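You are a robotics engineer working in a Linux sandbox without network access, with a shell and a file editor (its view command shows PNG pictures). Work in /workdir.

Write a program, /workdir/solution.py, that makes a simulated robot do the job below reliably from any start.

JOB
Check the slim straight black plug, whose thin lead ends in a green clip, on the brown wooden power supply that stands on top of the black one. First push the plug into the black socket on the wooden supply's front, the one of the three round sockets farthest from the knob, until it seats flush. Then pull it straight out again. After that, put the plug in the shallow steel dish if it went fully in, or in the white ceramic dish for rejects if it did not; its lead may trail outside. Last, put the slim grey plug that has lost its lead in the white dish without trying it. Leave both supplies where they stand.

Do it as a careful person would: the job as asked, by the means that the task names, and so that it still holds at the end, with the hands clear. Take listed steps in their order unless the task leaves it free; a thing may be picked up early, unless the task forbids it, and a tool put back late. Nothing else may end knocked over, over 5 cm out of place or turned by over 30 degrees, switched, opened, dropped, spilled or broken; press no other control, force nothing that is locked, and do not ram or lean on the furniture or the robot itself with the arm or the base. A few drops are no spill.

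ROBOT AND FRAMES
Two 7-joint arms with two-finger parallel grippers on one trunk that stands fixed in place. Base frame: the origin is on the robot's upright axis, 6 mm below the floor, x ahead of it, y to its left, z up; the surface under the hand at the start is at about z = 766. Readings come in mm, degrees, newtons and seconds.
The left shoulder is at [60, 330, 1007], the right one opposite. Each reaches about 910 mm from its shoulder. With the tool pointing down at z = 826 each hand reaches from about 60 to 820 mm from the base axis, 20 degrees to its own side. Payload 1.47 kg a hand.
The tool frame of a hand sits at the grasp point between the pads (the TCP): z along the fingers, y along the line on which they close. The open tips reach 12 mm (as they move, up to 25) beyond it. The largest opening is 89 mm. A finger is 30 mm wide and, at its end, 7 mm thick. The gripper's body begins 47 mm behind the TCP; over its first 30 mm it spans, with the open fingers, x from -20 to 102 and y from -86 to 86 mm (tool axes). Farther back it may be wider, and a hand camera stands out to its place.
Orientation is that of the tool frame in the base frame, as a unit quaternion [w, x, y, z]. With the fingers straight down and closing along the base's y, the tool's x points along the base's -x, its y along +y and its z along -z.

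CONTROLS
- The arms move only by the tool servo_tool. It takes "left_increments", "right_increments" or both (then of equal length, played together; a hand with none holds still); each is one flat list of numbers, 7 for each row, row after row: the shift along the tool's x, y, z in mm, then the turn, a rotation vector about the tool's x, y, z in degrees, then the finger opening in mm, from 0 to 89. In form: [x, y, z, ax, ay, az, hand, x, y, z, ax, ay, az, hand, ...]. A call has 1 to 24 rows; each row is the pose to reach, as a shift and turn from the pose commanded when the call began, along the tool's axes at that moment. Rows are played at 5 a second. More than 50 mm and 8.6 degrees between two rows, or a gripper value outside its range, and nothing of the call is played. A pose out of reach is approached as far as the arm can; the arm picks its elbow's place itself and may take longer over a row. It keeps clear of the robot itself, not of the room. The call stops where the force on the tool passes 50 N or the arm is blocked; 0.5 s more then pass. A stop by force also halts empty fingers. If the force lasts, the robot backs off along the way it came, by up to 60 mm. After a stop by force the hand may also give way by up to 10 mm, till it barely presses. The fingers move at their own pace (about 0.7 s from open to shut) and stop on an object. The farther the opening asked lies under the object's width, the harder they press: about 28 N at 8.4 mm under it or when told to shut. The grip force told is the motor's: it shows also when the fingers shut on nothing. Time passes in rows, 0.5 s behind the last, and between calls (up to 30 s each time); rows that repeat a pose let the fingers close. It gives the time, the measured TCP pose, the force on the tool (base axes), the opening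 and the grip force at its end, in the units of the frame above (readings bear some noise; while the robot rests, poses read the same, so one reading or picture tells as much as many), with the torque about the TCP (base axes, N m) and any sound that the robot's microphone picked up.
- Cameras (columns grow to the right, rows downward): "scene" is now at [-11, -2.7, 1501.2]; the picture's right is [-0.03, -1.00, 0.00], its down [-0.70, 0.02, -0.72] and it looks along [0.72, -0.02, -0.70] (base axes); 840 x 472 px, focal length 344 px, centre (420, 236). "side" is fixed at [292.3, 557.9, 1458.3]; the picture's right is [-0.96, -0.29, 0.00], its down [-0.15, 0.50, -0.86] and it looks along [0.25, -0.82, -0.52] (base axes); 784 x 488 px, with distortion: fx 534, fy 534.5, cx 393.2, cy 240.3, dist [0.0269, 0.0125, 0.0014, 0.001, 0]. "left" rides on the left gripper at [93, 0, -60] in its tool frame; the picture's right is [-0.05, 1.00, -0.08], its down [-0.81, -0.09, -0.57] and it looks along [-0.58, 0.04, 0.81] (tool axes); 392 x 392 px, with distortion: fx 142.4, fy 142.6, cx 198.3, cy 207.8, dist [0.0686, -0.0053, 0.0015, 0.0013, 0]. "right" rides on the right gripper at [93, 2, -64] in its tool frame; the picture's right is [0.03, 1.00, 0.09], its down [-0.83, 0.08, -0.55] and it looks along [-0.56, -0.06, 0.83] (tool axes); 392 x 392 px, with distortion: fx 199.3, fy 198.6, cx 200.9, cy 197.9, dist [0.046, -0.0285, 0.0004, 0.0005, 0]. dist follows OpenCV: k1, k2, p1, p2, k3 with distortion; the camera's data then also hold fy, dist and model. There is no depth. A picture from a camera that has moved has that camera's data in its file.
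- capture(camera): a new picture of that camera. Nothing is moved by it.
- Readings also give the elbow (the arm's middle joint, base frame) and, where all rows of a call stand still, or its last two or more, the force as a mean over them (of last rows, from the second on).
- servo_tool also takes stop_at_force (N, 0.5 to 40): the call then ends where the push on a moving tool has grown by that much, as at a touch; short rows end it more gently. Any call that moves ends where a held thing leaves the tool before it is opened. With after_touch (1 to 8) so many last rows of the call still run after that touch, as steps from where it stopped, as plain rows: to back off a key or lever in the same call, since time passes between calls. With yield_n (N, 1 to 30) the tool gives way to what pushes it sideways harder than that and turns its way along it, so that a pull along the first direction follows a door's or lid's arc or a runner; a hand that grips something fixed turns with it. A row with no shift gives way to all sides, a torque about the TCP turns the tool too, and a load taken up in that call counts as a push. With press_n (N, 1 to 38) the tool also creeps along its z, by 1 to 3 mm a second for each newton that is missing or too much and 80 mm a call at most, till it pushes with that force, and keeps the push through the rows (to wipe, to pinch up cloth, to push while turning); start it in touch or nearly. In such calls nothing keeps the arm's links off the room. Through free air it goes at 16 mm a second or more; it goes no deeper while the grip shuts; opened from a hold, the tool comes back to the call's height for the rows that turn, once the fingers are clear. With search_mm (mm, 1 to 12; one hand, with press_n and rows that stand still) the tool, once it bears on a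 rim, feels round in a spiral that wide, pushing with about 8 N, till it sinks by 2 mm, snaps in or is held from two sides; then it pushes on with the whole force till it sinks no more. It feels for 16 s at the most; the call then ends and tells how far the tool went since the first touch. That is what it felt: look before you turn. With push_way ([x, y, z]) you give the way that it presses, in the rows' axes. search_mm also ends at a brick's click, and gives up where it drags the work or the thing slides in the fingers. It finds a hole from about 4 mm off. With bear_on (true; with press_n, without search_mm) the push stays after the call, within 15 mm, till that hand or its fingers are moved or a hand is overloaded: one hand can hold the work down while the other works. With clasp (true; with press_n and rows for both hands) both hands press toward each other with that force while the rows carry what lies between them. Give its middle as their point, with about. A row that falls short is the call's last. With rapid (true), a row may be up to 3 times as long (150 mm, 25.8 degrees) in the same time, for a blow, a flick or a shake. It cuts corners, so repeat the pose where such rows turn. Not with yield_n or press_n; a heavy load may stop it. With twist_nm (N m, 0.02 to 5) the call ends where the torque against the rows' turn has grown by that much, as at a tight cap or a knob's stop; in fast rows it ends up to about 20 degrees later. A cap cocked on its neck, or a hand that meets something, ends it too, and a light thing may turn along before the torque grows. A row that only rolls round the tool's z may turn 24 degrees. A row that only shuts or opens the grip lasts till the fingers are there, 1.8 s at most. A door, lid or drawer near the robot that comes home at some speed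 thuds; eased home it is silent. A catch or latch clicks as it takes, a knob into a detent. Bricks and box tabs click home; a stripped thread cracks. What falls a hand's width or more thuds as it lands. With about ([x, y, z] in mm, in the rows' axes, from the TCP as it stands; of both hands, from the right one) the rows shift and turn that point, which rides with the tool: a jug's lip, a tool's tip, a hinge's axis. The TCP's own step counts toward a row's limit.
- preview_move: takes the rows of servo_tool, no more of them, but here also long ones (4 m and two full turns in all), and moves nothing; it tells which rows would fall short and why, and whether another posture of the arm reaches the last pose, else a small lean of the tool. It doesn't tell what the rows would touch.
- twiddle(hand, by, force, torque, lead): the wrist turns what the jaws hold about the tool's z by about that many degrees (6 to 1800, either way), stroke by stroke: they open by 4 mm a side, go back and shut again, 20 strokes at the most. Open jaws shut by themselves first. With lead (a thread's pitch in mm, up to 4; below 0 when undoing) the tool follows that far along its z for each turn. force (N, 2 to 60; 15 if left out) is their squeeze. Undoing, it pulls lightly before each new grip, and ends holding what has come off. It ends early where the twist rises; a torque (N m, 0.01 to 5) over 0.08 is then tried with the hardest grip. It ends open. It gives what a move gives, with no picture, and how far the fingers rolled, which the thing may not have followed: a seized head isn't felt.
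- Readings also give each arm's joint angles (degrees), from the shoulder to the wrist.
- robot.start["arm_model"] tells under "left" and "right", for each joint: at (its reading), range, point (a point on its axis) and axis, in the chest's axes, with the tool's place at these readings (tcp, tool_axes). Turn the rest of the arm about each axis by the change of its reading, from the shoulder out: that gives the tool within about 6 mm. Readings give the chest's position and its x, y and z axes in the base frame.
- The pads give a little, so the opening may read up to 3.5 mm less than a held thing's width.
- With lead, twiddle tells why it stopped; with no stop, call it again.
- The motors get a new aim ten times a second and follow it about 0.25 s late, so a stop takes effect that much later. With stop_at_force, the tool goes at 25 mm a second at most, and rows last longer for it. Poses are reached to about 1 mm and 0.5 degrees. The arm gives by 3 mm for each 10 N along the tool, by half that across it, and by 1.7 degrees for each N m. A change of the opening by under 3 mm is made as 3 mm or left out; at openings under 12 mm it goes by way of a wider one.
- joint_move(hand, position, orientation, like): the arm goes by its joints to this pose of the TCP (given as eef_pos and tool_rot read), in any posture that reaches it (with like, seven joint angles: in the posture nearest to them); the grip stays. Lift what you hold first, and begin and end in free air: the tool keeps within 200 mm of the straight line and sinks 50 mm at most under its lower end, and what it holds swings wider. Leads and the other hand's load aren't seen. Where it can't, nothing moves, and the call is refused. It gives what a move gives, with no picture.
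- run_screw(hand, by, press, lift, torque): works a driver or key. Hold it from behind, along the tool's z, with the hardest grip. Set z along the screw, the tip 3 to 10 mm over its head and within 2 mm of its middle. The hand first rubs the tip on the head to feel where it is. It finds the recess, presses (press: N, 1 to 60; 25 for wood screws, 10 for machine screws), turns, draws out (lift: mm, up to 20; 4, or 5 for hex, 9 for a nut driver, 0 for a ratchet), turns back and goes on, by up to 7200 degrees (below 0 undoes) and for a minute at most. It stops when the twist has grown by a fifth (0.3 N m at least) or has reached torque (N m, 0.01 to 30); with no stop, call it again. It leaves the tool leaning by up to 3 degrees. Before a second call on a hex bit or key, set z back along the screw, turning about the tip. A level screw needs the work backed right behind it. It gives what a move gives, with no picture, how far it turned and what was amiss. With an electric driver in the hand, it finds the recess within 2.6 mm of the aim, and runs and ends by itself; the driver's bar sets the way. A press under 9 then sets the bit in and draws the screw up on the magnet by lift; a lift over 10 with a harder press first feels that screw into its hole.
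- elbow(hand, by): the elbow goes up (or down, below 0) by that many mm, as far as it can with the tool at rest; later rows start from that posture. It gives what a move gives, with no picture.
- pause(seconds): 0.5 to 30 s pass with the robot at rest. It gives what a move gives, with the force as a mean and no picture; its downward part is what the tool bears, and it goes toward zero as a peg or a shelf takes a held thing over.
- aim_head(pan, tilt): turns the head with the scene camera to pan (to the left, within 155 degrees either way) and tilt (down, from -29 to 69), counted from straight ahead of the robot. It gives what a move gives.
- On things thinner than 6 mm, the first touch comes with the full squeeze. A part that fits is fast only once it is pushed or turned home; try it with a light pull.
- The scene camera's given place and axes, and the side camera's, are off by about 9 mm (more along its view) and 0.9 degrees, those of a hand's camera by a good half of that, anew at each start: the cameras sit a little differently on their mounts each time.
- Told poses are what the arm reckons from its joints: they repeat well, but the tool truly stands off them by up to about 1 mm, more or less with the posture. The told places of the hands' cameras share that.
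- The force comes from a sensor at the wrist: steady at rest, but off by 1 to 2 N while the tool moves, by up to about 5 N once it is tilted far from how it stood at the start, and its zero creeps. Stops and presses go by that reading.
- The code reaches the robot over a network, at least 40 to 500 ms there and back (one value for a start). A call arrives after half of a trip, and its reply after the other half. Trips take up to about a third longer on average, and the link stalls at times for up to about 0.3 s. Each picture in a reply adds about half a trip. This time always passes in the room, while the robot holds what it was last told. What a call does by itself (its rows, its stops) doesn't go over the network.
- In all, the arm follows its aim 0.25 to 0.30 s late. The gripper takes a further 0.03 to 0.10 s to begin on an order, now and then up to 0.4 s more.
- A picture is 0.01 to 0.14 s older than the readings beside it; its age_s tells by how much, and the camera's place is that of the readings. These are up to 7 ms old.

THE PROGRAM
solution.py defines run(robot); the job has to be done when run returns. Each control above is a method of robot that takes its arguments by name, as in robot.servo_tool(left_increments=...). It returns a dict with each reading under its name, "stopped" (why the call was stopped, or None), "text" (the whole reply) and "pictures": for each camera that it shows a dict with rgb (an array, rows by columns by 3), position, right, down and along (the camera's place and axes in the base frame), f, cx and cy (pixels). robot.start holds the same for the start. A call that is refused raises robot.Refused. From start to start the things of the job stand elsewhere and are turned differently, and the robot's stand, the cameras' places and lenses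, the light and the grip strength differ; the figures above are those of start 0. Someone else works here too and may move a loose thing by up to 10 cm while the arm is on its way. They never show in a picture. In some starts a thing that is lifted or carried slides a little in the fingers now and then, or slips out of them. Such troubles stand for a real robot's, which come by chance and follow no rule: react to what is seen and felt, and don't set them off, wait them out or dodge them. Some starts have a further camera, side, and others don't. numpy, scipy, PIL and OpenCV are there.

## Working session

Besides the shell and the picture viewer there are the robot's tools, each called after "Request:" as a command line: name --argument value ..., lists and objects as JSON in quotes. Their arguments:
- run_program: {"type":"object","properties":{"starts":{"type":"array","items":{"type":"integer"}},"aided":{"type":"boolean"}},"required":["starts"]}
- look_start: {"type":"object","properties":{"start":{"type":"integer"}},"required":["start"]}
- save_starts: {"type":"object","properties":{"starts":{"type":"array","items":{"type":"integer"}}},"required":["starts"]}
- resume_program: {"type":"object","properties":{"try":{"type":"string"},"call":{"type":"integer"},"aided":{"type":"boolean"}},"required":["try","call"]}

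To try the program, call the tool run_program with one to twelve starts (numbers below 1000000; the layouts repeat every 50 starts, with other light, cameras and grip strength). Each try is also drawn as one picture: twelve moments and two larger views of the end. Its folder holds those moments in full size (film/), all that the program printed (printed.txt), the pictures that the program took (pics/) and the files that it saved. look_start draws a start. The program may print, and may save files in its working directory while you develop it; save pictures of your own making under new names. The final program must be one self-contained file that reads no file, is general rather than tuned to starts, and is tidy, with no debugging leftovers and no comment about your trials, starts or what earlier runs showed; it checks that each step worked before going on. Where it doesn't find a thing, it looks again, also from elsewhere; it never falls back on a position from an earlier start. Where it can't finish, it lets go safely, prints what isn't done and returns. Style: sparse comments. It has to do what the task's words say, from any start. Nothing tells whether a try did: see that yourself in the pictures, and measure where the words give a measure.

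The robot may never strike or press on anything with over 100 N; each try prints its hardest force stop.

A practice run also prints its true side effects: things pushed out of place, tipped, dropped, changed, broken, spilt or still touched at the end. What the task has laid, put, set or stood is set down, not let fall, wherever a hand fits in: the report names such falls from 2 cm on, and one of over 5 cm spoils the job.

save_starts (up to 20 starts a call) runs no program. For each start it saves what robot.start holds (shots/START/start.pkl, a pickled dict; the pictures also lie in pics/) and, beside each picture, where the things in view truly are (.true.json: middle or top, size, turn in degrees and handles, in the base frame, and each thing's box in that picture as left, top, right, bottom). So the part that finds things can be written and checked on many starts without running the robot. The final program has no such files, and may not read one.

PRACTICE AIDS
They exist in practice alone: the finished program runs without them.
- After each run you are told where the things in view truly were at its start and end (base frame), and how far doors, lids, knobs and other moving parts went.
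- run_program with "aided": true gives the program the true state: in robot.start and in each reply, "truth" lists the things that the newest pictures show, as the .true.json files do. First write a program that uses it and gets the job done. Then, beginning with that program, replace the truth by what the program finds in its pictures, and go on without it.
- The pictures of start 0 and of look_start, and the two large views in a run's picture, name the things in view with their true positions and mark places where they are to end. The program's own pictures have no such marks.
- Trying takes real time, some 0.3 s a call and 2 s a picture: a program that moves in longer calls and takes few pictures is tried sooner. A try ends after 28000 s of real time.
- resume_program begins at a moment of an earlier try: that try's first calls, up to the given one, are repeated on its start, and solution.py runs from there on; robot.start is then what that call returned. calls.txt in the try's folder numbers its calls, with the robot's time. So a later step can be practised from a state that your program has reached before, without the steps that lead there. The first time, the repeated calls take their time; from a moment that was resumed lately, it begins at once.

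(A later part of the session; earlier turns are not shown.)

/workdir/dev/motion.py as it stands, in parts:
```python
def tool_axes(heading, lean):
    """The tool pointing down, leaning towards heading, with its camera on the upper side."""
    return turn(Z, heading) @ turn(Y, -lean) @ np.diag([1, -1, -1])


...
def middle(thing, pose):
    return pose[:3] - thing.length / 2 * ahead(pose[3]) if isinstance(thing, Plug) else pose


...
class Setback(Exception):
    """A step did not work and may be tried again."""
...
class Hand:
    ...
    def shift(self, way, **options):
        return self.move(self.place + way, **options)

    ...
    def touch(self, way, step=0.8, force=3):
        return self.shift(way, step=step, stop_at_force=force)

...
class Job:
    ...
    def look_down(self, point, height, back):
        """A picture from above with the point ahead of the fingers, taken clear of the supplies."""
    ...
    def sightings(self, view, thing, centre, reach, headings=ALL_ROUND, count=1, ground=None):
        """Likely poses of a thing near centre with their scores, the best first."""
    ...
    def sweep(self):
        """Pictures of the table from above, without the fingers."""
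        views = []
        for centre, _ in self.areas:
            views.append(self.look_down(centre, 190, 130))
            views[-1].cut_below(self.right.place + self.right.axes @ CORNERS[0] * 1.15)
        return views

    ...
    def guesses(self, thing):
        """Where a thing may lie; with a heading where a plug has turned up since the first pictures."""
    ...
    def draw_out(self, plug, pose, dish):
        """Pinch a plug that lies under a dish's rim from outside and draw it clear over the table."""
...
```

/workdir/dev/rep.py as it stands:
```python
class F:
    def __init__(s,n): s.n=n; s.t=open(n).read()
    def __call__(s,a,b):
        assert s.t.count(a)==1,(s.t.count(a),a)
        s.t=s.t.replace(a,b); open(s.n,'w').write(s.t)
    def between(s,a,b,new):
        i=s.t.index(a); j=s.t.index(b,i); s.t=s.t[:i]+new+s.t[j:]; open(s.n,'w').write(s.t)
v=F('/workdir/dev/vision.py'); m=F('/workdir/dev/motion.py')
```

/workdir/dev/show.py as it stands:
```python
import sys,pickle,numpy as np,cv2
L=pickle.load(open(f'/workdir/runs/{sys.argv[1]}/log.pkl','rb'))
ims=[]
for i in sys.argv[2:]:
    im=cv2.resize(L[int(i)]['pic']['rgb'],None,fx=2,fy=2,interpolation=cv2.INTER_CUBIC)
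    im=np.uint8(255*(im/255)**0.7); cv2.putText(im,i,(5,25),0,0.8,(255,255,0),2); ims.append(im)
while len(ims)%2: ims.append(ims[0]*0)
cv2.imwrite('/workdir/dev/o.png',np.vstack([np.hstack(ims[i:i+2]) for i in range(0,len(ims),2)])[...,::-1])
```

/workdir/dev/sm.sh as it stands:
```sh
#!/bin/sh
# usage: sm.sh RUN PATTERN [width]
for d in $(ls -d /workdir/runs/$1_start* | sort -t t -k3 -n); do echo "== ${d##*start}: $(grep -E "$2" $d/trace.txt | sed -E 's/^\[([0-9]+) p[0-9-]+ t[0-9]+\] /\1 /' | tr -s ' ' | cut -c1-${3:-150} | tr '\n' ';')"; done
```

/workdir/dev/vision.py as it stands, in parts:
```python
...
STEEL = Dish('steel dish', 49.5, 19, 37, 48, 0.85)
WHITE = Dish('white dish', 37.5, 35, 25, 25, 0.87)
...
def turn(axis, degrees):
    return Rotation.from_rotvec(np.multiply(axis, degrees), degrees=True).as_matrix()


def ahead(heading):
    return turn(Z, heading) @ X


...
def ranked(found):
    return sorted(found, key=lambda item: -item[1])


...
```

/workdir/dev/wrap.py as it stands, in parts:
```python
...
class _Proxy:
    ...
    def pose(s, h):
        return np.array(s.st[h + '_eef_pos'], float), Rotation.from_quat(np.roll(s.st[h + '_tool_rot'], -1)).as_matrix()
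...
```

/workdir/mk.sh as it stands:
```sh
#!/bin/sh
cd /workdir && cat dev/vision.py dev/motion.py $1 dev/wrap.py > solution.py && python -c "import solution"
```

View /workdir/dev/o.png

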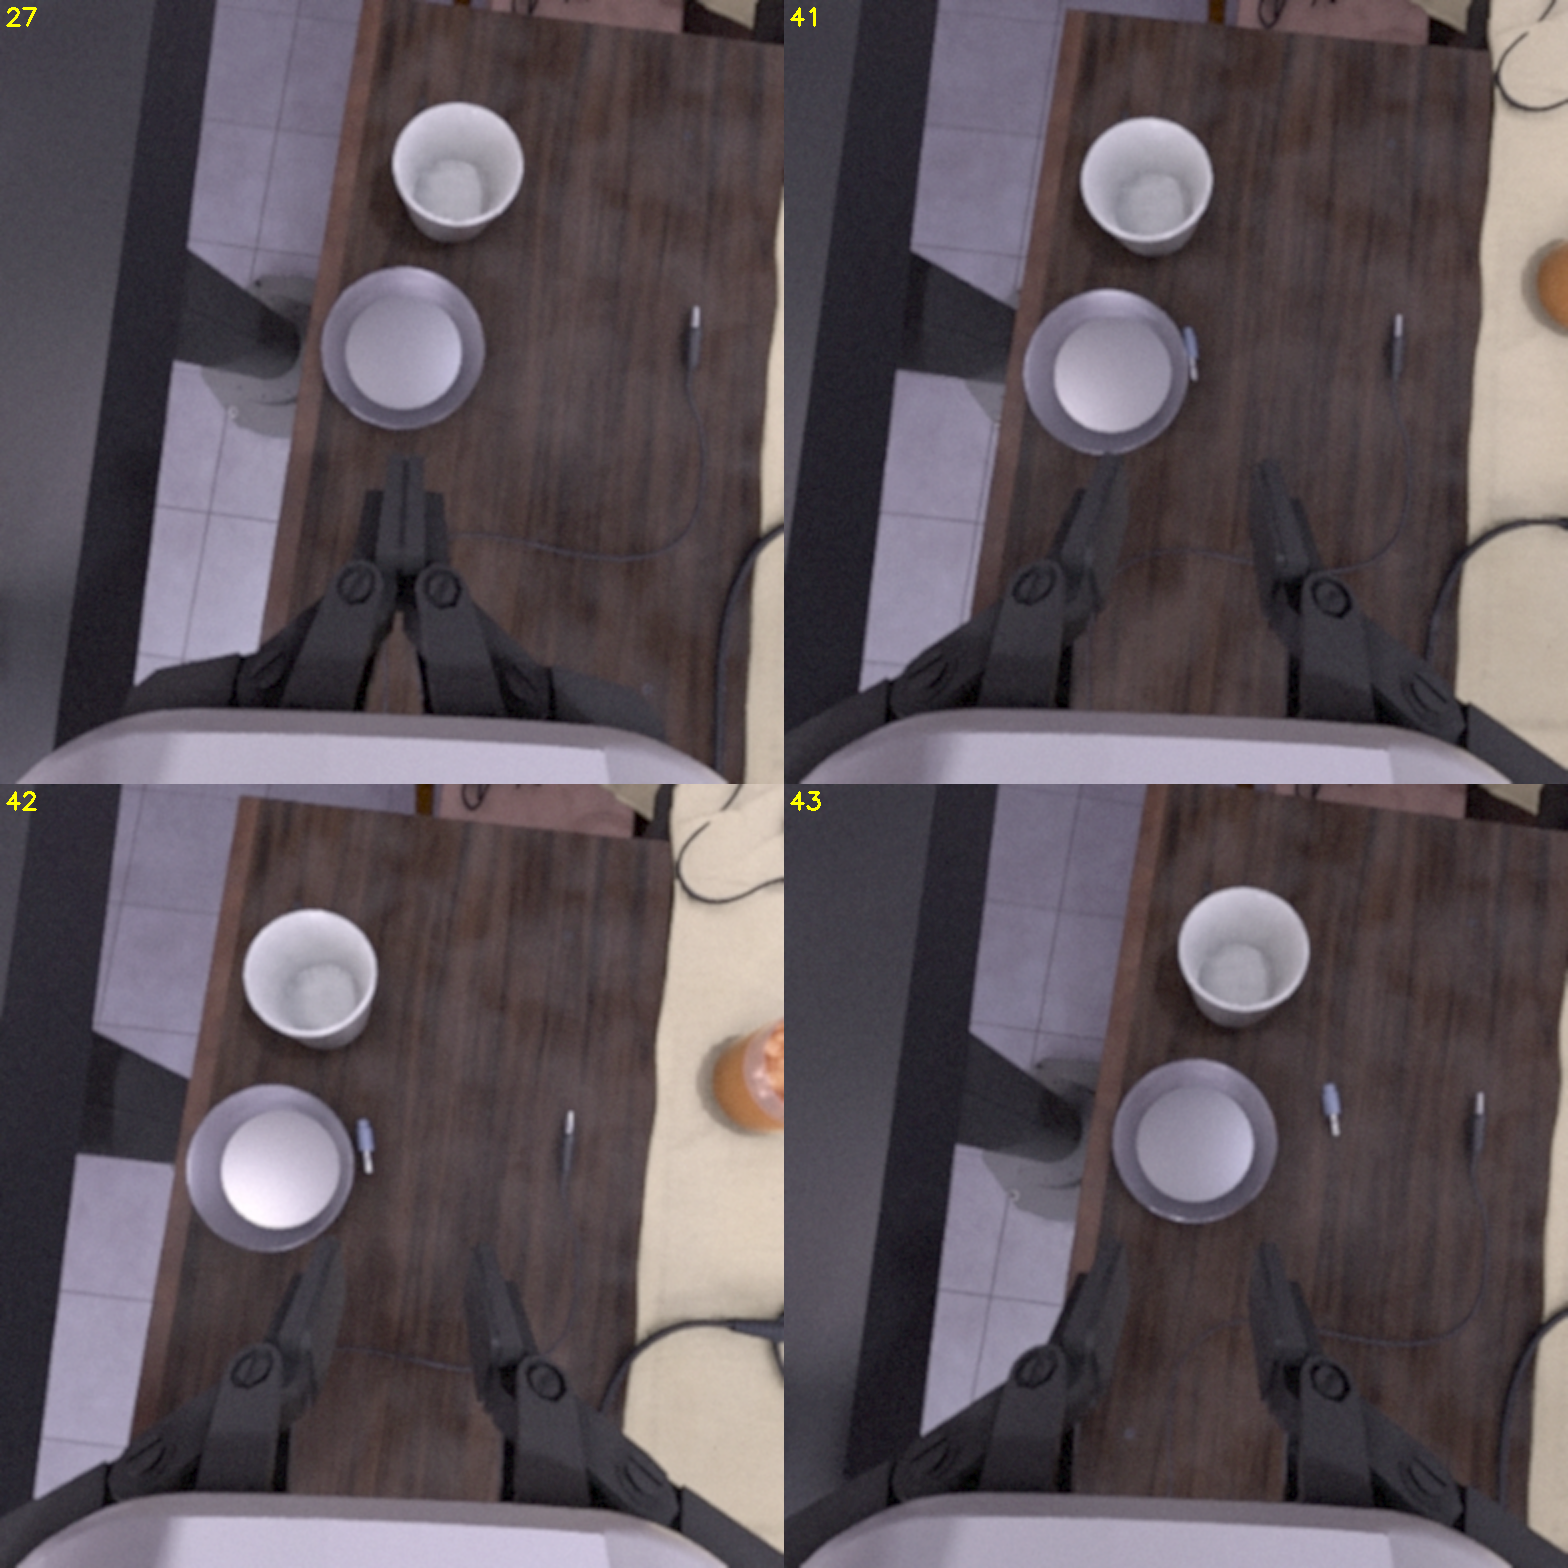

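```bash
cd /workdir && grep -A22 "PLACED white" runs/038_start258/trace.txt | grep -v -E "rest|unwound" | cut -c1-170; grep -E "grey" runs/038_start259/trace.txt | head -12; python dev/show.py 038_start258 22 23
```

```text
[66 p19 t152] PLACED white dish -17 60 47.8 82.22
[69 p20 t156] locate grey plug not at [453.56  14.24 770.67]
[79 p25 t168] change grey plug [370.21   8.64 770.67  64.1 ] 0.91
[81 p26 t192] locate grey plug [369.97   8.73 770.67  65.13] 0.89
[81 p26 t192] FOUND [-0.97 -0.24 -0.33]
[81 p26 t192] grasps {(65.1343625688176, 0): 7, (65.1343625688176, 20): 5, (65.1343625688176, 40): 6}
[88 p26 t210] pinch [-15.15   4.51   0.93] 0.0 [ 0.4 -0.2  0.2]
[90 p26 t214] SETBACK the grey plug lay against the white dish
[94 p27 t220] locate grey plug not at [396.8  -15.44 770.67]
[104 p32 t234] change grey plug [398.15 104.12 770.67  63.1 ] 0.92
[106 p33 t258] locate grey plug [398.32 104.1  770.67  63.8 ] 0.9
[106 p33 t258] FOUND [-0.97  0.3  -0.33]
[106 p33 t258] grasps {(63.79534194292361, 0): 0, (63.79534194292361, 20): 0, (63.79534194292361, 40): 0}
[110 p34 t263] close grey plug [-0.13 -1.52  0.    0.09] 0.85
[113 p34 t269] touch [0.77 0.13 0.63]
[114 p34 t271] grip 8.1 27.7
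[115 p35 t271]    TRUTH gripped grey  [393.0, 89.0, 771.0] 155.0 90 in tool [ 1.47  0.83 21.1 ] fresh supply [865.0, -65.0, 941.0] -87.0
[118 p36 t274] RESULT white dish True dish moved [0. 0. 0.]
[120 p37 t277] locate steel dish [ 341.   -263.    766.47] 1.09
[122 p38 t280]    TRUTH over grey  [405.0, -220.0, 825.0] 155.0 90 in tool [ 1.58  0.5  20.9 ] fresh supply [865.0, -65.0, 941.0] -87.0
[125 p38 t287] set down [0.6  0.49 2.43]
[29 p11 t45] spot grey plug [441.11  46.9  763.83 344.55] 0.94
[31 p12 t61] locate grey plug [442.44  47.17 763.83 344.52] 0.92
[36 p14 t83] locate grey plug [441.48  47.45 763.83 343.8 ] 0.94
[40 p15 t90] close grey plug [-6.58 -9.12  0.    3.44] 0.13
[40 p15 t90] SETBACK the grey plug is no longer seen where it was
[45 p16 t98] locate grey plug [453.54 123.6  763.83 344.24] 0.91
[49 p17 t106] close grey plug [-3.19  0.77  0.    0.5 ] 0.83
[54 p18 t113]    TRUTH gripped grey  [437.0, 128.0, 765.0] 75.0 90 in tool [ 2.5  -0.38 21.61] fresh supply [806.0, -99.0, 935.0] -95.0
[59 p20 t120]    TRUTH over grey  [386.0, 36.0, 818.0] -175.0 90 in tool [ 2.71 -0.64 21.41] fresh supply [806.0, -99.0, 935.0] -95.0
[78 p22 t153] locate grey plug [376.49  59.91 763.83  73.45] 0.93
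[87 p22 t174] SETBACK the grey plug lay against the white dish
[91 p23 t180] locate grey plug [410.42  48.83 763.83  73.02] 0.92
```

View /workdir/dev/o.png

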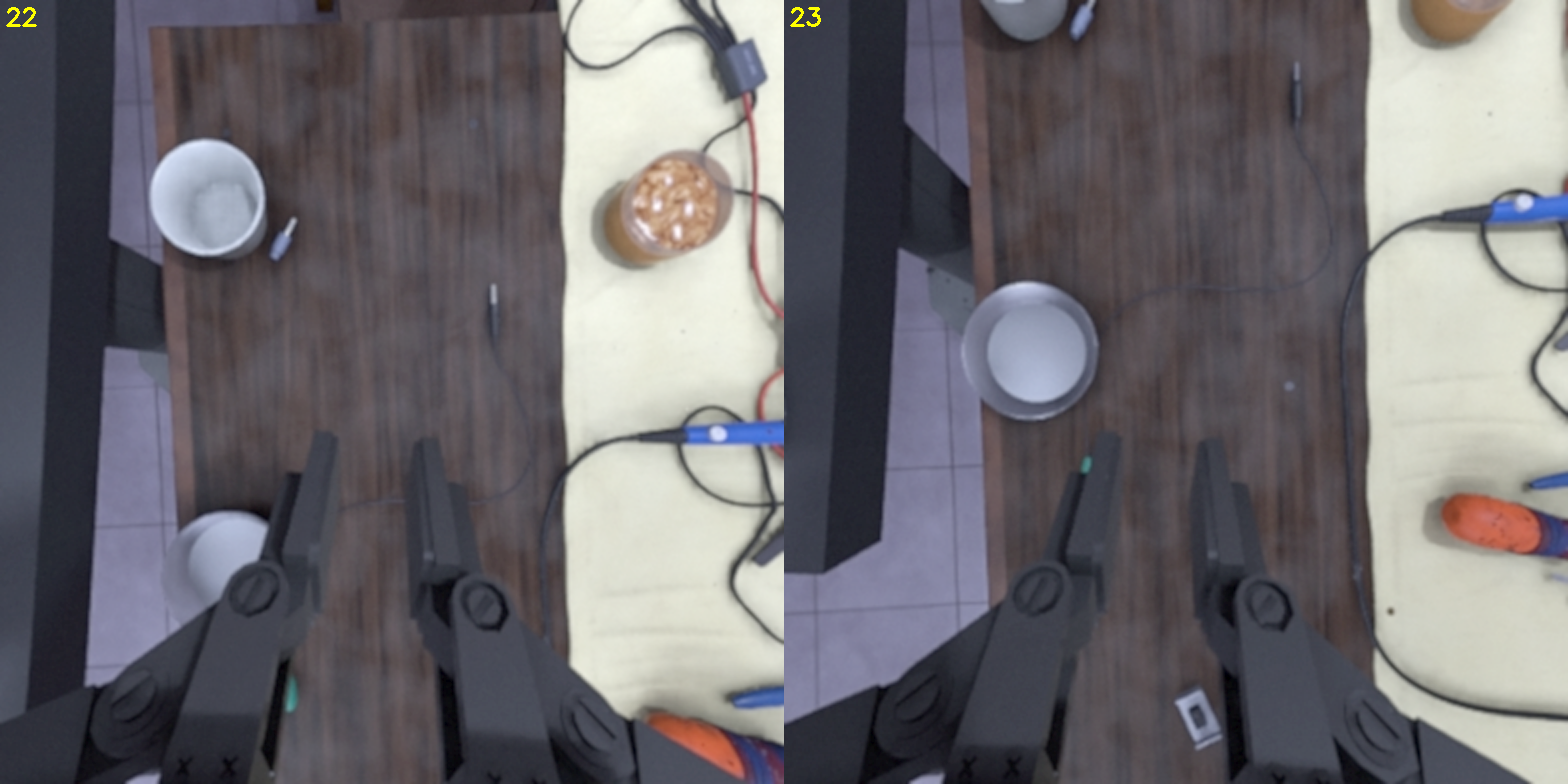

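```bash
cd /workdir/dev && python - <<'E'
from rep import *
m("itertools.cycle([440, 350, 530])","itertools.cycle([340, 420, 260])")
m("def look_down(self, point, height, back):","def look_down(self, point, height, back, lean=33):")
m("tool_axes(heading, 33))","tool_axes(heading, lean))")
m('''        for centre, _ in self.areas:
            views.append(self.look_down(centre, 190, 130))
''','''        for centre, _, look in self.areas:
            views.append(self.look_down(centre, *look))
''')
m.between("        lane = next(self.lanes)","        self.first_views = self.sweep()",'''        front, lane = self.supply[0], next(self.lanes)
        self.areas = [([front - lane, y], 220, (190, 130)) for y in LANE_STOPS]
        self.areas += [(self.supply[:2] - [90, 0], 130, (190, 130))]
        # Looking back from the far side shows what lies under the dishes' rims.
        self.areas += [([front - 200, y], 240, (170, -80, 0)) for y in (-150, 30)]
''')
m('''                for pose, score in ranked(found for view, before, area in zip(views, self.first_views, self.areas)
                                          for found in self.sightings(view, thing, *area, count=4, ground=before)):
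''','''                for pose, score in ranked(found for view, before, area in zip(views, self.first_views, self.areas)
                                          for found in self.sightings(view, thing, *area[:2], count=4, ground=before)):
''')
m("yield middle(thing, pose), pose[3]","yield middle(thing, pose), pose")
m("with a heading where a plug has","with its pose where a plug has")
m('''zip(views[:-1], self.areas)
                                  for found in self.sightings(view, thing, *area, count=4)''','''zip(views[:len(LANE_STOPS)], self.areas)
                                  for found in self.sightings(view, thing, *area[:2], count=4)''')
m('''        for guess, heading in self.guesses(thing):
            view = self.look_down(guess, 110, 80)
            if heading is None:
''','''        for guess, change in self.guesses(thing):
            if change is not None and self.dish_beside(guess):
                return change
            view = self.look_down(guess, 110, 80)
            if change is None:
''')
m("guess, 6, [heading])","guess, 6, change[3:])")
m('''    def may_deceive(self''','''    def dish_beside(self, place):
        return next((dish for dish in (STEEL, WHITE)
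                     if dish.floor_radius + 4 < np.linalg.norm(place - self.seen[dish]) < dish.radius + 25), None)

    def may_deceive(self''')
m.between("        for dish in (STEEL, WHITE):\n            apart =","        for grasp in sorted(",'''        dish = self.dish_beside(middle(plug, pose))
        if dish and min(counts.values()):
            self.draw_out(plug, pose, dish)
            raise Setback(f'the {plug.name} lay against the {dish.name}')
''')
m("hand.touch(16 * ahead(inward), 2, 5)","hand.touch(17 * ahead(inward), 2, 5)")
m("hand.touch(-35 * ahead(inward), 4, 5)","hand.shift(3 * Z - 35 * ahead(inward), step=5)")
v("ALL_ROUND = range(0, 360, 10)","ALL_ROUND, LANE_STOPS = range(0, 360, 10), (150, -20, -190, -360)")
x=F('/workdir/dev/x10.py')
x("{90: 6, 60: 8, 120: 8, 30: 25, 0: 31}[rel] + (dish is STEEL) * 2","{90: 1, 60: 1, 120: 1, 30: 4, 0: 24}[rel] + (dish is STEEL) * 2")
x("turn(np.cross(Z, ahead(th)), 25)","turn(np.cross(Z, ahead(th)), 35)")
x("rng.choice([90, 90, 60, 120, 30, 0])","rng.choice([90, 60, 120, 30, 0])")
E
cd .. && ./mk.sh dev/x10.py
```

```text
(no output)
```

Request:
run_program --starts '[252,257,260,266,267,253]' --aided true

```text
start 252: the program ran to its end; ended at 358 s after 161 calls; force stops 0; side effects: wood plug grey is still touched; picture: runs/039_start252/film.png
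truly, at the start (base frame, mm): straight black plug middle [537.0, -47.0, 773.0], turned 3.0 degrees; wooden power supply middle [870.0, -74.0, 943.0], turned -87.0 degrees; steel parts dish middle [362.0, -39.0, 778.0], turned -66.0 degrees; straight grey plug middle [462.0, 45.0, 773.0], turned -73.0 degrees; white solvent dish middle [403.0, 129.0, 786.0], turned -11.0 degrees
truly, at the end (base frame, mm): straight black plug middle [537.0, -47.0, 773.0], turned 3.0 degrees; wooden power supply middle [870.0, -74.0, 943.0], turned -87.0 degrees; steel parts dish middle [359.0, -40.0, 778.0], turned -69.0 degrees; straight grey plug middle [366.0, -108.0, 862.0], turned 32.0 degrees; white solvent dish middle [402.0, 135.0, 786.0], turned -9.0 degrees; thin green-clip lead middle [464.0, -197.0, 770.0]; green test clip middle [383.0, -341.0, 774.0], turned -87.0 degrees; flux tub middle [672.0, -66.0, 785.0], turned -115.0 degrees; iron temperature wheel middle [696.0, -136.0, 787.0], turned to 25.0 degrees (shut -125.0, open 125.0); soldering iron middle [756.0, -134.0, 781.0], turned 4.0 degrees; transistor heat sink middle [465.0, -495.0, 772.0], turned -36.0 degrees; black meter lead middle [748.0, -198.0, 772.0]; red supply lead middle [735.0, 24.0, 774.0]; black supply lead middle [731.0, 48.0, 773.0]; wooden supply knob middle [779.0, -121.0, 929.0], turned to -135.0 degrees (shut -135.0, open 135.0); angled red plug middle [777.0, -71.0, 782.0], turned -87.0 degrees
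truly, parts that move: wooden supply switch turns from -12 (shut) to 12 (open) degrees: -12 at the start, -12 to -12 on the way, -12 at the end; wooden supply knob turns from -135 (shut) to 135 (open) degrees: -135 at the start, -135 to -135 on the way, -135 at the end; iron temperature wheel turns from -125 (shut) to 125 (open) degrees: 25 at the start, 25 to 25 on the way, 25 at the end; voltage knob turns from -135 (shut) to 135 (open) degrees: -135 at the start, -135 to -135 on the way, -135 at the end; dc supply switch turns from -12 (shut) to 12 (open) degrees: -12 at the start, -12 to -12 on the way, -12 at the end; nipper handle turns from 0 (shut) to 30 (open) degrees: 29.8 at the start, 29.8 to 29.8 on the way, 29.8 at the end

start 257: the program ran to its end; ended at 368 s after 176 calls; force stops 0; side effects: wood plug grey is still touched; picture: runs/039_start257/film.png
truly, at the start (base frame, mm): straight black plug middle [561.0, -79.0, 756.0], turned -4.0 degrees; wooden power supply middle [891.0, -149.0, 925.0], turned -97.0 degrees; steel parts dish middle [373.0, -99.0, 761.0], turned -167.0 degrees; straight grey plug middle [511.0, 1.0, 756.0], turned -100.0 degrees; white solvent dish middle [396.0, 9.0, 769.0], turned -106.0 degrees
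truly, at the end (base frame, mm): straight black plug middle [561.0, -79.0, 756.0], turned -4.0 degrees; wooden power supply middle [891.0, -149.0, 925.0], turned -97.0 degrees; steel parts dish middle [371.0, -100.0, 761.0], turned -167.0 degrees; straight grey plug middle [376.0, -167.0, 845.0], turned -60.0 degrees; white solvent dish middle [390.0, 2.0, 769.0], turned -104.0 degrees; thin green-clip lead middle [469.0, -219.0, 753.0]; green test clip middle [371.0, -352.0, 757.0], turned -94.0 degrees; iron temperature wheel middle [707.0, -187.0, 770.0], turned to 25.0 degrees (shut -125.0, open 125.0); transistor heat sink middle [383.0, -514.0, 755.0], turned -57.0 degrees; flux tub middle [692.0, -32.0, 768.0], turned -137.0 degrees; soldering iron middle [767.0, -193.0, 764.0], turned -4.0 degrees; black meter lead middle [751.0, -256.0, 755.0]; small transformer middle [420.0, -572.0, 758.0], turned -63.0 degrees; large screwdriver middle [774.0, -454.0, 763.0], turned -19.0 degrees; wooden supply knob middle [793.0, -180.0, 912.0], turned to -135.0 degrees (shut -135.0, open 135.0); voltage knob middle [794.0, -165.0, 803.0], turned to -135.0 degrees (shut -135.0, open 135.0)
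truly, parts that move: wooden supply switch turns from -12 (shut) to 12 (open) degrees: -12 at the start, -12 to -12 on the way, -12 at the end; wooden supply knob turns from -135 (shut) to 135 (open) degrees: -135 at the start, -135 to -135 on the way, -135 at the end; iron temperature wheel turns from -125 (shut) to 125 (open) degrees: 25 at the start, 25 to 25 on the way, 25 at the end; voltage knob turns from -135 (shut) to 135 (open) degrees: -135 at the start, -135 to -135 on the way, -135 at the end; dc supply switch turns from -12 (shut) to 12 (open) degrees: -12 at the start, -12 to -12 on the way, -12 at the end; nipper handle turns from 0 (shut) to 30 (open) degrees: 29.8 at the start, 29.8 to 29.8 on the way, 29.8 at the end

start 260: the program ran to its end; ended at 364 s after 163 calls; force stops 0; side effects: wood plug grey is still touched; picture: runs/039_start260/film.png
truly, at the start (base frame, mm): straight black plug middle [508.0, -49.0, 760.0], turned -3.0 degrees; wooden power supply middle [836.0, -114.0, 930.0], turned -94.0 degrees; steel parts dish middle [396.0, -234.0, 765.0], turned 164.0 degrees; straight grey plug middle [438.0, 38.0, 760.0], turned -91.0 degrees; white solvent dish middle [298.0, 135.0, 773.0], turned -98.0 degrees; thin green-clip lead middle [395.0, -179.0, 757.0]
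truly, at the end (base frame, mm): straight black plug middle [508.0, -49.0, 760.0], turned -3.0 degrees; wooden power supply middle [836.0, -114.0, 930.0], turned -94.0 degrees; steel parts dish middle [395.0, -243.0, 765.0], turned 164.0 degrees; straight grey plug middle [394.0, -301.0, 848.0], turned -71.0 degrees; white solvent dish middle [298.0, 135.0, 773.0], turned -98.0 degrees; green test clip middle [323.0, -324.0, 761.0], turned -93.0 degrees; thin green-clip lead middle [395.0, -179.0, 757.0]; transistor heat sink middle [414.0, -481.0, 759.0], turned -107.0 degrees; large screwdriver middle [727.0, -421.0, 767.0], turned -18.0 degrees; small transformer middle [318.0, -586.0, 762.0], turned -145.0 degrees; soldering iron cord middle [635.0, -466.0, 762.0]; iron temperature wheel middle [656.0, -156.0, 774.0], turned to 25.0 degrees (shut -125.0, open 125.0); flux tub middle [611.0, -91.0, 772.0], turned -130.0 degrees; black meter lead middle [701.0, -223.0, 759.0]; wire nippers middle [728.0, -370.0, 762.0], turned 2.0 degrees; tweezer leaf middle [730.0, -227.0, 765.0], turned to 3.2 degrees (shut 0.0, open 3.0)
truly, parts that move: wooden supply switch turns from -12 (shut) to 12 (open) degrees: -12 at the start, -12 to -12 on the way, -12 at the end; wooden supply knob turns from -135 (shut) to 135 (open) degrees: -135 at the start, -135 to -135 on the way, -135 at the end; voltage knob turns from -135 (shut) to 135 (open) degrees: -135 at the start, -135 to -135 on the way, -135 at the end; iron temperature wheel turns from -125 (shut) to 125 (open) degrees: 25 at the start, 25 to 25 on the way, 25 at the end; dc supply switch turns from -12 (shut) to 12 (open) degrees: -12 at the start, -12 to -12 on the way, -12 at the end; nipper handle turns from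 0 (shut) to 30 (open) degrees: 29.8 at the start, 29.8 to 29.8 on the way, 29.8 at the end; tweezer leaf turns from 0 (shut) to 3 (open) degrees: 3.2 at the start, 3.2 to 3.2 on the way, 3.2 at the end

start 266: the program ran to its end; ended at 297 s after 137 calls; force stops 0; side effects: wood plug grey is still touched; picture: runs/039_start266/film.png
truly, at the start (base frame, mm): straight black plug middle [564.0, -72.0, 767.0], turned -2.0 degrees; wooden power supply middle [896.0, -129.0, 936.0], turned -95.0 degrees; steel parts dish middle [423.0, -72.0, 772.0], turned 152.0 degrees; straight grey plug middle [503.0, 22.0, 767.0], turned -85.0 degrees; white solvent dish middle [384.0, 115.0, 780.0], turned 86.0 degrees
truly, at the end (base frame, mm): straight black plug middle [564.0, -72.0, 767.0], turned -2.0 degrees; wooden power supply middle [896.0, -129.0, 936.0], turned -95.0 degrees; steel parts dish middle [420.0, -78.0, 772.0], turned 151.0 degrees; straight grey plug middle [423.0, -140.0, 857.0], turned 152.0 degrees; white solvent dish middle [376.0, 119.0, 780.0], turned 87.0 degrees; thin green-clip lead middle [478.0, -215.0, 764.0]; green test clip middle [385.0, -351.0, 768.0], turned -92.0 degrees; flux tub middle [629.0, -107.0, 779.0], turned -64.0 degrees; soldering iron middle [774.0, -178.0, 775.0], turned -1.0 degrees; transistor heat sink middle [395.0, -494.0, 766.0], turned -114.0 degrees; black meter lead middle [761.0, -241.0, 766.0]; wooden supply knob middle [800.0, -164.0, 923.0], turned to -135.0 degrees (shut -135.0, open 135.0); voltage knob middle [800.0, -149.0, 814.0], turned to -135.0 degrees (shut -135.0, open 135.0); angled red plug middle [800.0, -116.0, 776.0], turned -92.0 degrees; red supply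 lead middle [767.0, -18.0, 768.0]; wooden supply switch middle [802.0, -162.0, 951.0], turned to -12.0 degrees (shut -12.0, open 12.0)
truly, parts that move: wooden supply switch turns from -12 (shut) to 12 (open) degrees: -12 at the start, -12 to -12 on the way, -12 at the end; wooden supply knob turns from -135 (shut) to 135 (open) degrees: -135 at the start, -135 to -135 on the way, -135 at the end; voltage knob turns from -135 (shut) to 135 (open) degrees: -135 at the start, -135 to -135 on the way, -135 at the end; iron temperature wheel turns from -125 (shut) to 125 (open) degrees: 25 at the start, 25 to 25 on the way, 25 at the end; dc supply switch turns from -12 (shut) to 12 (open) degrees: -12 at the start, -12 to -12 on the way, -12 at the end; nipper handle turns from 0 (shut) to 30 (open) degrees: 29.8 at the start, 29.8 to 29.8 on the way, 29.8 at the end; tweezer leaf turns from 0 (shut) to 3 (open) degrees: 3.2 at the start, 3.2 to 3.2 on the way, 3.2 at the end

start 267: the program ran to its end; ended at 430 s after 204 calls; force stops 0; side effects: none; picture: runs/039_start267/film.png
truly, at the start (base frame, mm): straight black plug middle [547.0, -80.0, 770.0], turned -1.0 degrees; wooden power supply middle [877.0, -129.0, 939.0], turned -91.0 degrees; steel parts dish middle [453.0, -124.0, 775.0], turned -27.0 degrees; straight grey plug middle [496.0, 5.0, 770.0], turned -87.0 degrees; white solvent dish middle [383.0, 31.0, 783.0], turned 111.0 degrees
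truly, at the end (base frame, mm): straight black plug middle [547.0, -80.0, 770.0], turned -1.0 degrees; wooden power supply middle [877.0, -129.0, 939.0], turned -91.0 degrees; steel parts dish middle [453.0, -125.0, 775.0], turned -28.0 degrees; straight grey plug middle [464.0, -37.0, 770.0], turned -82.0 degrees; white solvent dish middle [383.0, 31.0, 783.0], turned 111.0 degrees; thin green-clip lead middle [463.0, -225.0, 767.0]; green test clip middle [373.0, -363.0, 771.0], turned -91.0 degrees; iron temperature wheel middle [699.0, -179.0, 784.0], turned to 25.0 degrees (shut -125.0, open 125.0); flux tub middle [672.0, -59.0, 782.0], turned -80.0 degrees; transistor heat sink middle [363.0, -483.0, 769.0], turned -55.0 degrees; soldering iron middle [759.0, -182.0, 778.0], turned 0.0 degrees; black meter lead middle [747.0, -245.0, 769.0]; wooden supply knob middle [783.0, -171.0, 926.0], turned to -135.0 degrees (shut -135.0, open 135.0); large screwdriver middle [782.0, -441.0, 777.0], turned -15.0 degrees; voltage knob middle [784.0, -152.0, 817.0], turned to -135.0 degrees (shut -135.0, open 135.0); tweezer leaf middle [776.0, -247.0, 775.0], turned to 3.2 degrees (shut 0.0, open 3.0)
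truly, parts that move: wooden supply switch turns from -12 (shut) to 12 (open) degrees: -12 at the start, -12 to -12 on the way, -12 at the end; wooden supply knob turns from -135 (shut) to 135 (open) degrees: -135 at the start, -135 to -135 on the way, -135 at the end; iron temperature wheel turns from -125 (shut) to 125 (open) degrees: 25 at the start, 25 to 25 on the way, 25 at the end; voltage knob turns from -135 (shut) to 135 (open) degrees: -135 at the start, -135 to -135 on the way, -135 at the end; dc supply switch turns from -12 (shut) to 12 (open) degrees: -12 at the start, -12 to -12 on the way, -12 at the end; nipper handle turns from 0 (shut) to 30 (open) degrees: 29.8 at the start, 29.8 to 29.8 on the way, 29.8 at the end; tweezer leaf turns from 0 (shut) to 3 (open) degrees: 3.2 at the start, 3.2 to 3.2 on the way, 3.2 at the end

start 253: the program ran to its end; ended at 398 s after 181 calls; force stops 0; side effects: wood plug grey is still touched; picture: runs/039_start253/film.png
truly, at the start (base frame, mm): straight black plug middle [483.0, -79.0, 768.0], turned -4.0 degrees; wooden power supply middle [814.0, -148.0, 937.0], turned -97.0 degrees; steel parts dish middle [416.0, -127.0, 773.0], turned -97.0 degrees; straight grey plug middle [425.0, 19.0, 768.0], turned -89.0 degrees; white solvent dish middle [283.0, 115.0, 781.0], turned 154.0 degrees
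truly, at the end (base frame, mm): straight black plug middle [483.0, -79.0, 768.0], turned -4.0 degrees; wooden power supply middle [814.0, -148.0, 937.0], turned -97.0 degrees; steel parts dish middle [423.0, -133.0, 773.0], turned -98.0 degrees; straight grey plug middle [416.0, -194.0, 856.0], turned 150.0 degrees; white solvent dish middle [283.0, 115.0, 781.0], turned 154.0 degrees; thin green-clip lead middle [396.0, -222.0, 765.0]; green test clip middle [295.0, -353.0, 769.0], turned -94.0 degrees; iron temperature wheel middle [630.0, -187.0, 782.0], turned to 25.0 degrees (shut -125.0, open 125.0); flux tub middle [634.0, -64.0, 780.0], turned -84.0 degrees; black meter lead middle [675.0, -255.0, 767.0]; soldering iron middle [690.0, -192.0, 776.0], turned -3.0 degrees; wooden supply knob middle [716.0, -179.0, 924.0], turned to -135.0 degrees (shut -135.0, open 135.0); tweezer leaf middle [704.0, -258.0, 772.0], turned to 3.2 degrees (shut 0.0, open 3.0); voltage knob middle [717.0, -164.0, 814.0], turned to -135.0 degrees (shut -135.0, open 135.0); large screwdriver middle [699.0, -452.0, 775.0], turned -18.0 degrees; curved tweezers middle [709.0, -256.0, 769.0], turned 42.0 degrees
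truly, parts that move: wooden supply switch turns from -12 (shut) to 12 (open) degrees: -12 at the start, -12 to -12 on the way, -12 at the end; wooden supply knob turns from -135 (shut) to 135 (open) degrees: -135 at the start, -135 to -135 on the way, -135 at the end; iron temperature wheel turns from -125 (shut) to 125 (open) degrees: 25 at the start, 25 to 25 on the way, 25 at the end; voltage knob turns from -135 (shut) to 135 (open) degrees: -135 at the start, -135 to -135 on the way, -135 at the end; dc supply switch turns from -12 (shut) to 12 (open) degrees: -12 at the start, -12 to -12 on the way, -12 at the end; tweezer leaf turns from 0 (shut) to 3 (open) degrees: 3.2 at the start, 3.2 to 3.2 on the way, 3.2 at the end; nipper handle turns from 0 (shut) to 30 (open) degrees: 29.8 at the start, 29.8 to 29.8 on the way, 29.8 at the end
```

```bash
cd /workdir && dev/sm.sh 039 "PLACED|RESULT|pinch|SETBACK|FOUND|Error|change" 70
```

```text
== 252: 40 FOUND [-0.56 0.63 0.89];70 PLACED white dish -89 0 46.39 -1.73;73 FOUND [0.52 0.21 0.89];80 pinch [-2.09 17.05 0.01] 8.4 [ 0.6 0.1 -0.1];82 SETBACK the grey plug lay against the white dish;86 FOUND [-0.97 1.51 0.89];98 RESULT white dish True dish moved [0. 0. 0.];119 PLACED steel dish -8 30 51.92 60.7;136 change grey plug [420.87 -36.91 773.89 54.9 ] 0.9;136 FOUND [-0.62 2.59 0.89];143 pinch [-16.37 4.41 0.21] 31.2 [0.2 0.3 0. ];145 SETBACK the grey plug lay against the steel dish;149 FOUND [-0.18 0.5 0.89];161 RESULT steel dish True dish moved [-3. -1. 0.];
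== 253: 40 FOUND [-1. 1.1 -0.19];71 PLACED white dish 10 120 53.16 -78.71;89 change grey plug [327.13 146.68 767.81 111.28] 0.86;89 FOUND [-0.89 1.31 -0.19];97 pinch [-15.58 -4.66 0.69] 32.8 [ 0.4 -0.4 0.2];99 SETBACK the grey plug lay against the white dish;117 change grey plug [360.77 159.68 767.81 110.6 ] 0.89;119 FOUND [-0.08 0.83 -0.19];131 RESULT white dish True dish moved [0. 0. 0.];152 PLACED steel dish 139 90 78.64 88.9;169 change grey plug [374.01 -68.16 767.81 48.34] 0.91;169 FOUND [-0.96 0.51 -0.19];181 RESULT steel dish True dish moved [0. 0. 0.];
== 257: 40 FOUND [1.7 0.52 0.7 ];73 PLACED white dish 52 60 57.38 80.71;77 FOUND [2.96 0.49 0.7 ];89 RESULT white dish True dish moved [-3. -2. 0.];110 PLACED steel dish 8 60 71.34 79.48;127 change grey plug [446.76 -73.48 756.7 85.65] 0.91;127 FOUND [2.51 2.07 0.7 ];133 SETBACK something is in the way beside the grey plug;151 change grey plug [446.71 -73.51 756.7 85.58] 0.92;151 FOUND [2.44 2.04 0.7 ];158 pinch [-16.75 -1.64 0.4 ] 32.7 [0.2 0.4 0.4];160 SETBACK the grey plug lay against the steel dish;164 FOUND [1.29 1.69 0.7 ];176 RESULT steel dish True dish moved [-1. -1. 0.];
== 260: 40 FOUND [-0.68 0.3 0.1 ];71 PLACED white dish -30 30 50.91 73.55;88 change grey plug [344.03 110.22 760.1 43.35] 0.91;88 FOUND [-1.97 -0.1 0.1 ];95 pinch [-12.08 12.41 0.9 ] 32.8 [-0.5 -0.2 -0.2];97 SETBACK the grey plug lay against the white dish;101 FOUND [-1.07 0.24 0.1 ];113 RESULT white dish True dish moved [0. 0. 0.];134 PLACED steel dish 88 90 81.1 89.09;151 change grey plug [ 412.75 -162.46 760.1 -3.23] 0.85;151 FOUND [-2.72 0.47 0.1 ];163 RESULT steel dish True dish moved [0. 0. 0.];
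== 266: 41 FOUND [ 0.09 -0.1 0.76];72 PLACED white dish -25 60 67.12 80.14;89 change grey plug [444.47 101.29 767.76 56.23] 0.9;89 FOUND [0.3 0.58 0.76];101 RESULT white dish True dish moved [0. 0. 0.];122 PLACED steel dish 61 90 81.99 -89.76;125 FOUND [-0.08 0.46 0.76];137 RESULT steel dish True dish moved [0. 0. 0.];
== 267: 40 FOUND [-0.65 0.42 -0.57];74 PLACED white dish 41 30 60.61 44.81;92 change grey plug [432.12 85.59 769.43 86.43] 0.92;92 FOUND [ 0.09 1.12 -0.57];99 pinch [-13.48 -10.33 1.17] 8.0 [-0.2 -0.2 0.3];101 SETBACK the grey plug lay against the white dish;105 FOUND [-0.11 0.89 -0.57];117 RESULT white dish True dish moved [0. 0. 0.];138 PLACED steel dish 57 120 64.66 -78.65;155 change grey plug [501.74 -74.92 769.43 336.67] 0.92;155 FOUND [-0.41 1.62 -0.57];162 pinch [ -9.15 -14.64 1.87] 32.8 [-0.2 0. 0.5];164 SETBACK the grey plug lay against the steel dish;168 FOUND [-0.06 0.67 -0.57];172 SETBACK the grey plug is no longer seen where it was;191 change grey plug [475.49 -69.81 769.43 6.94] 0.81;191 FOUND [-0.89 0.19 -0.57];199 pinch [ -1.72 -17.05 1.37] 32.8 [ 0. -0.3 0.4];201 SETBACK the grey plug lay against the steel dish;204 RESULT steel dish False dish moved [0. 0. 0.];
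```

```bash
cd /workdir/dev && python - <<'E'
from rep import *
m("hand.shift(3 * Z - 35 * ahead(inward), step=5)","hand.shift(1.5 * Z - 35 * ahead(inward), step=5)")
E
cd .. && ./mk.sh
```

```text
(no output)
```

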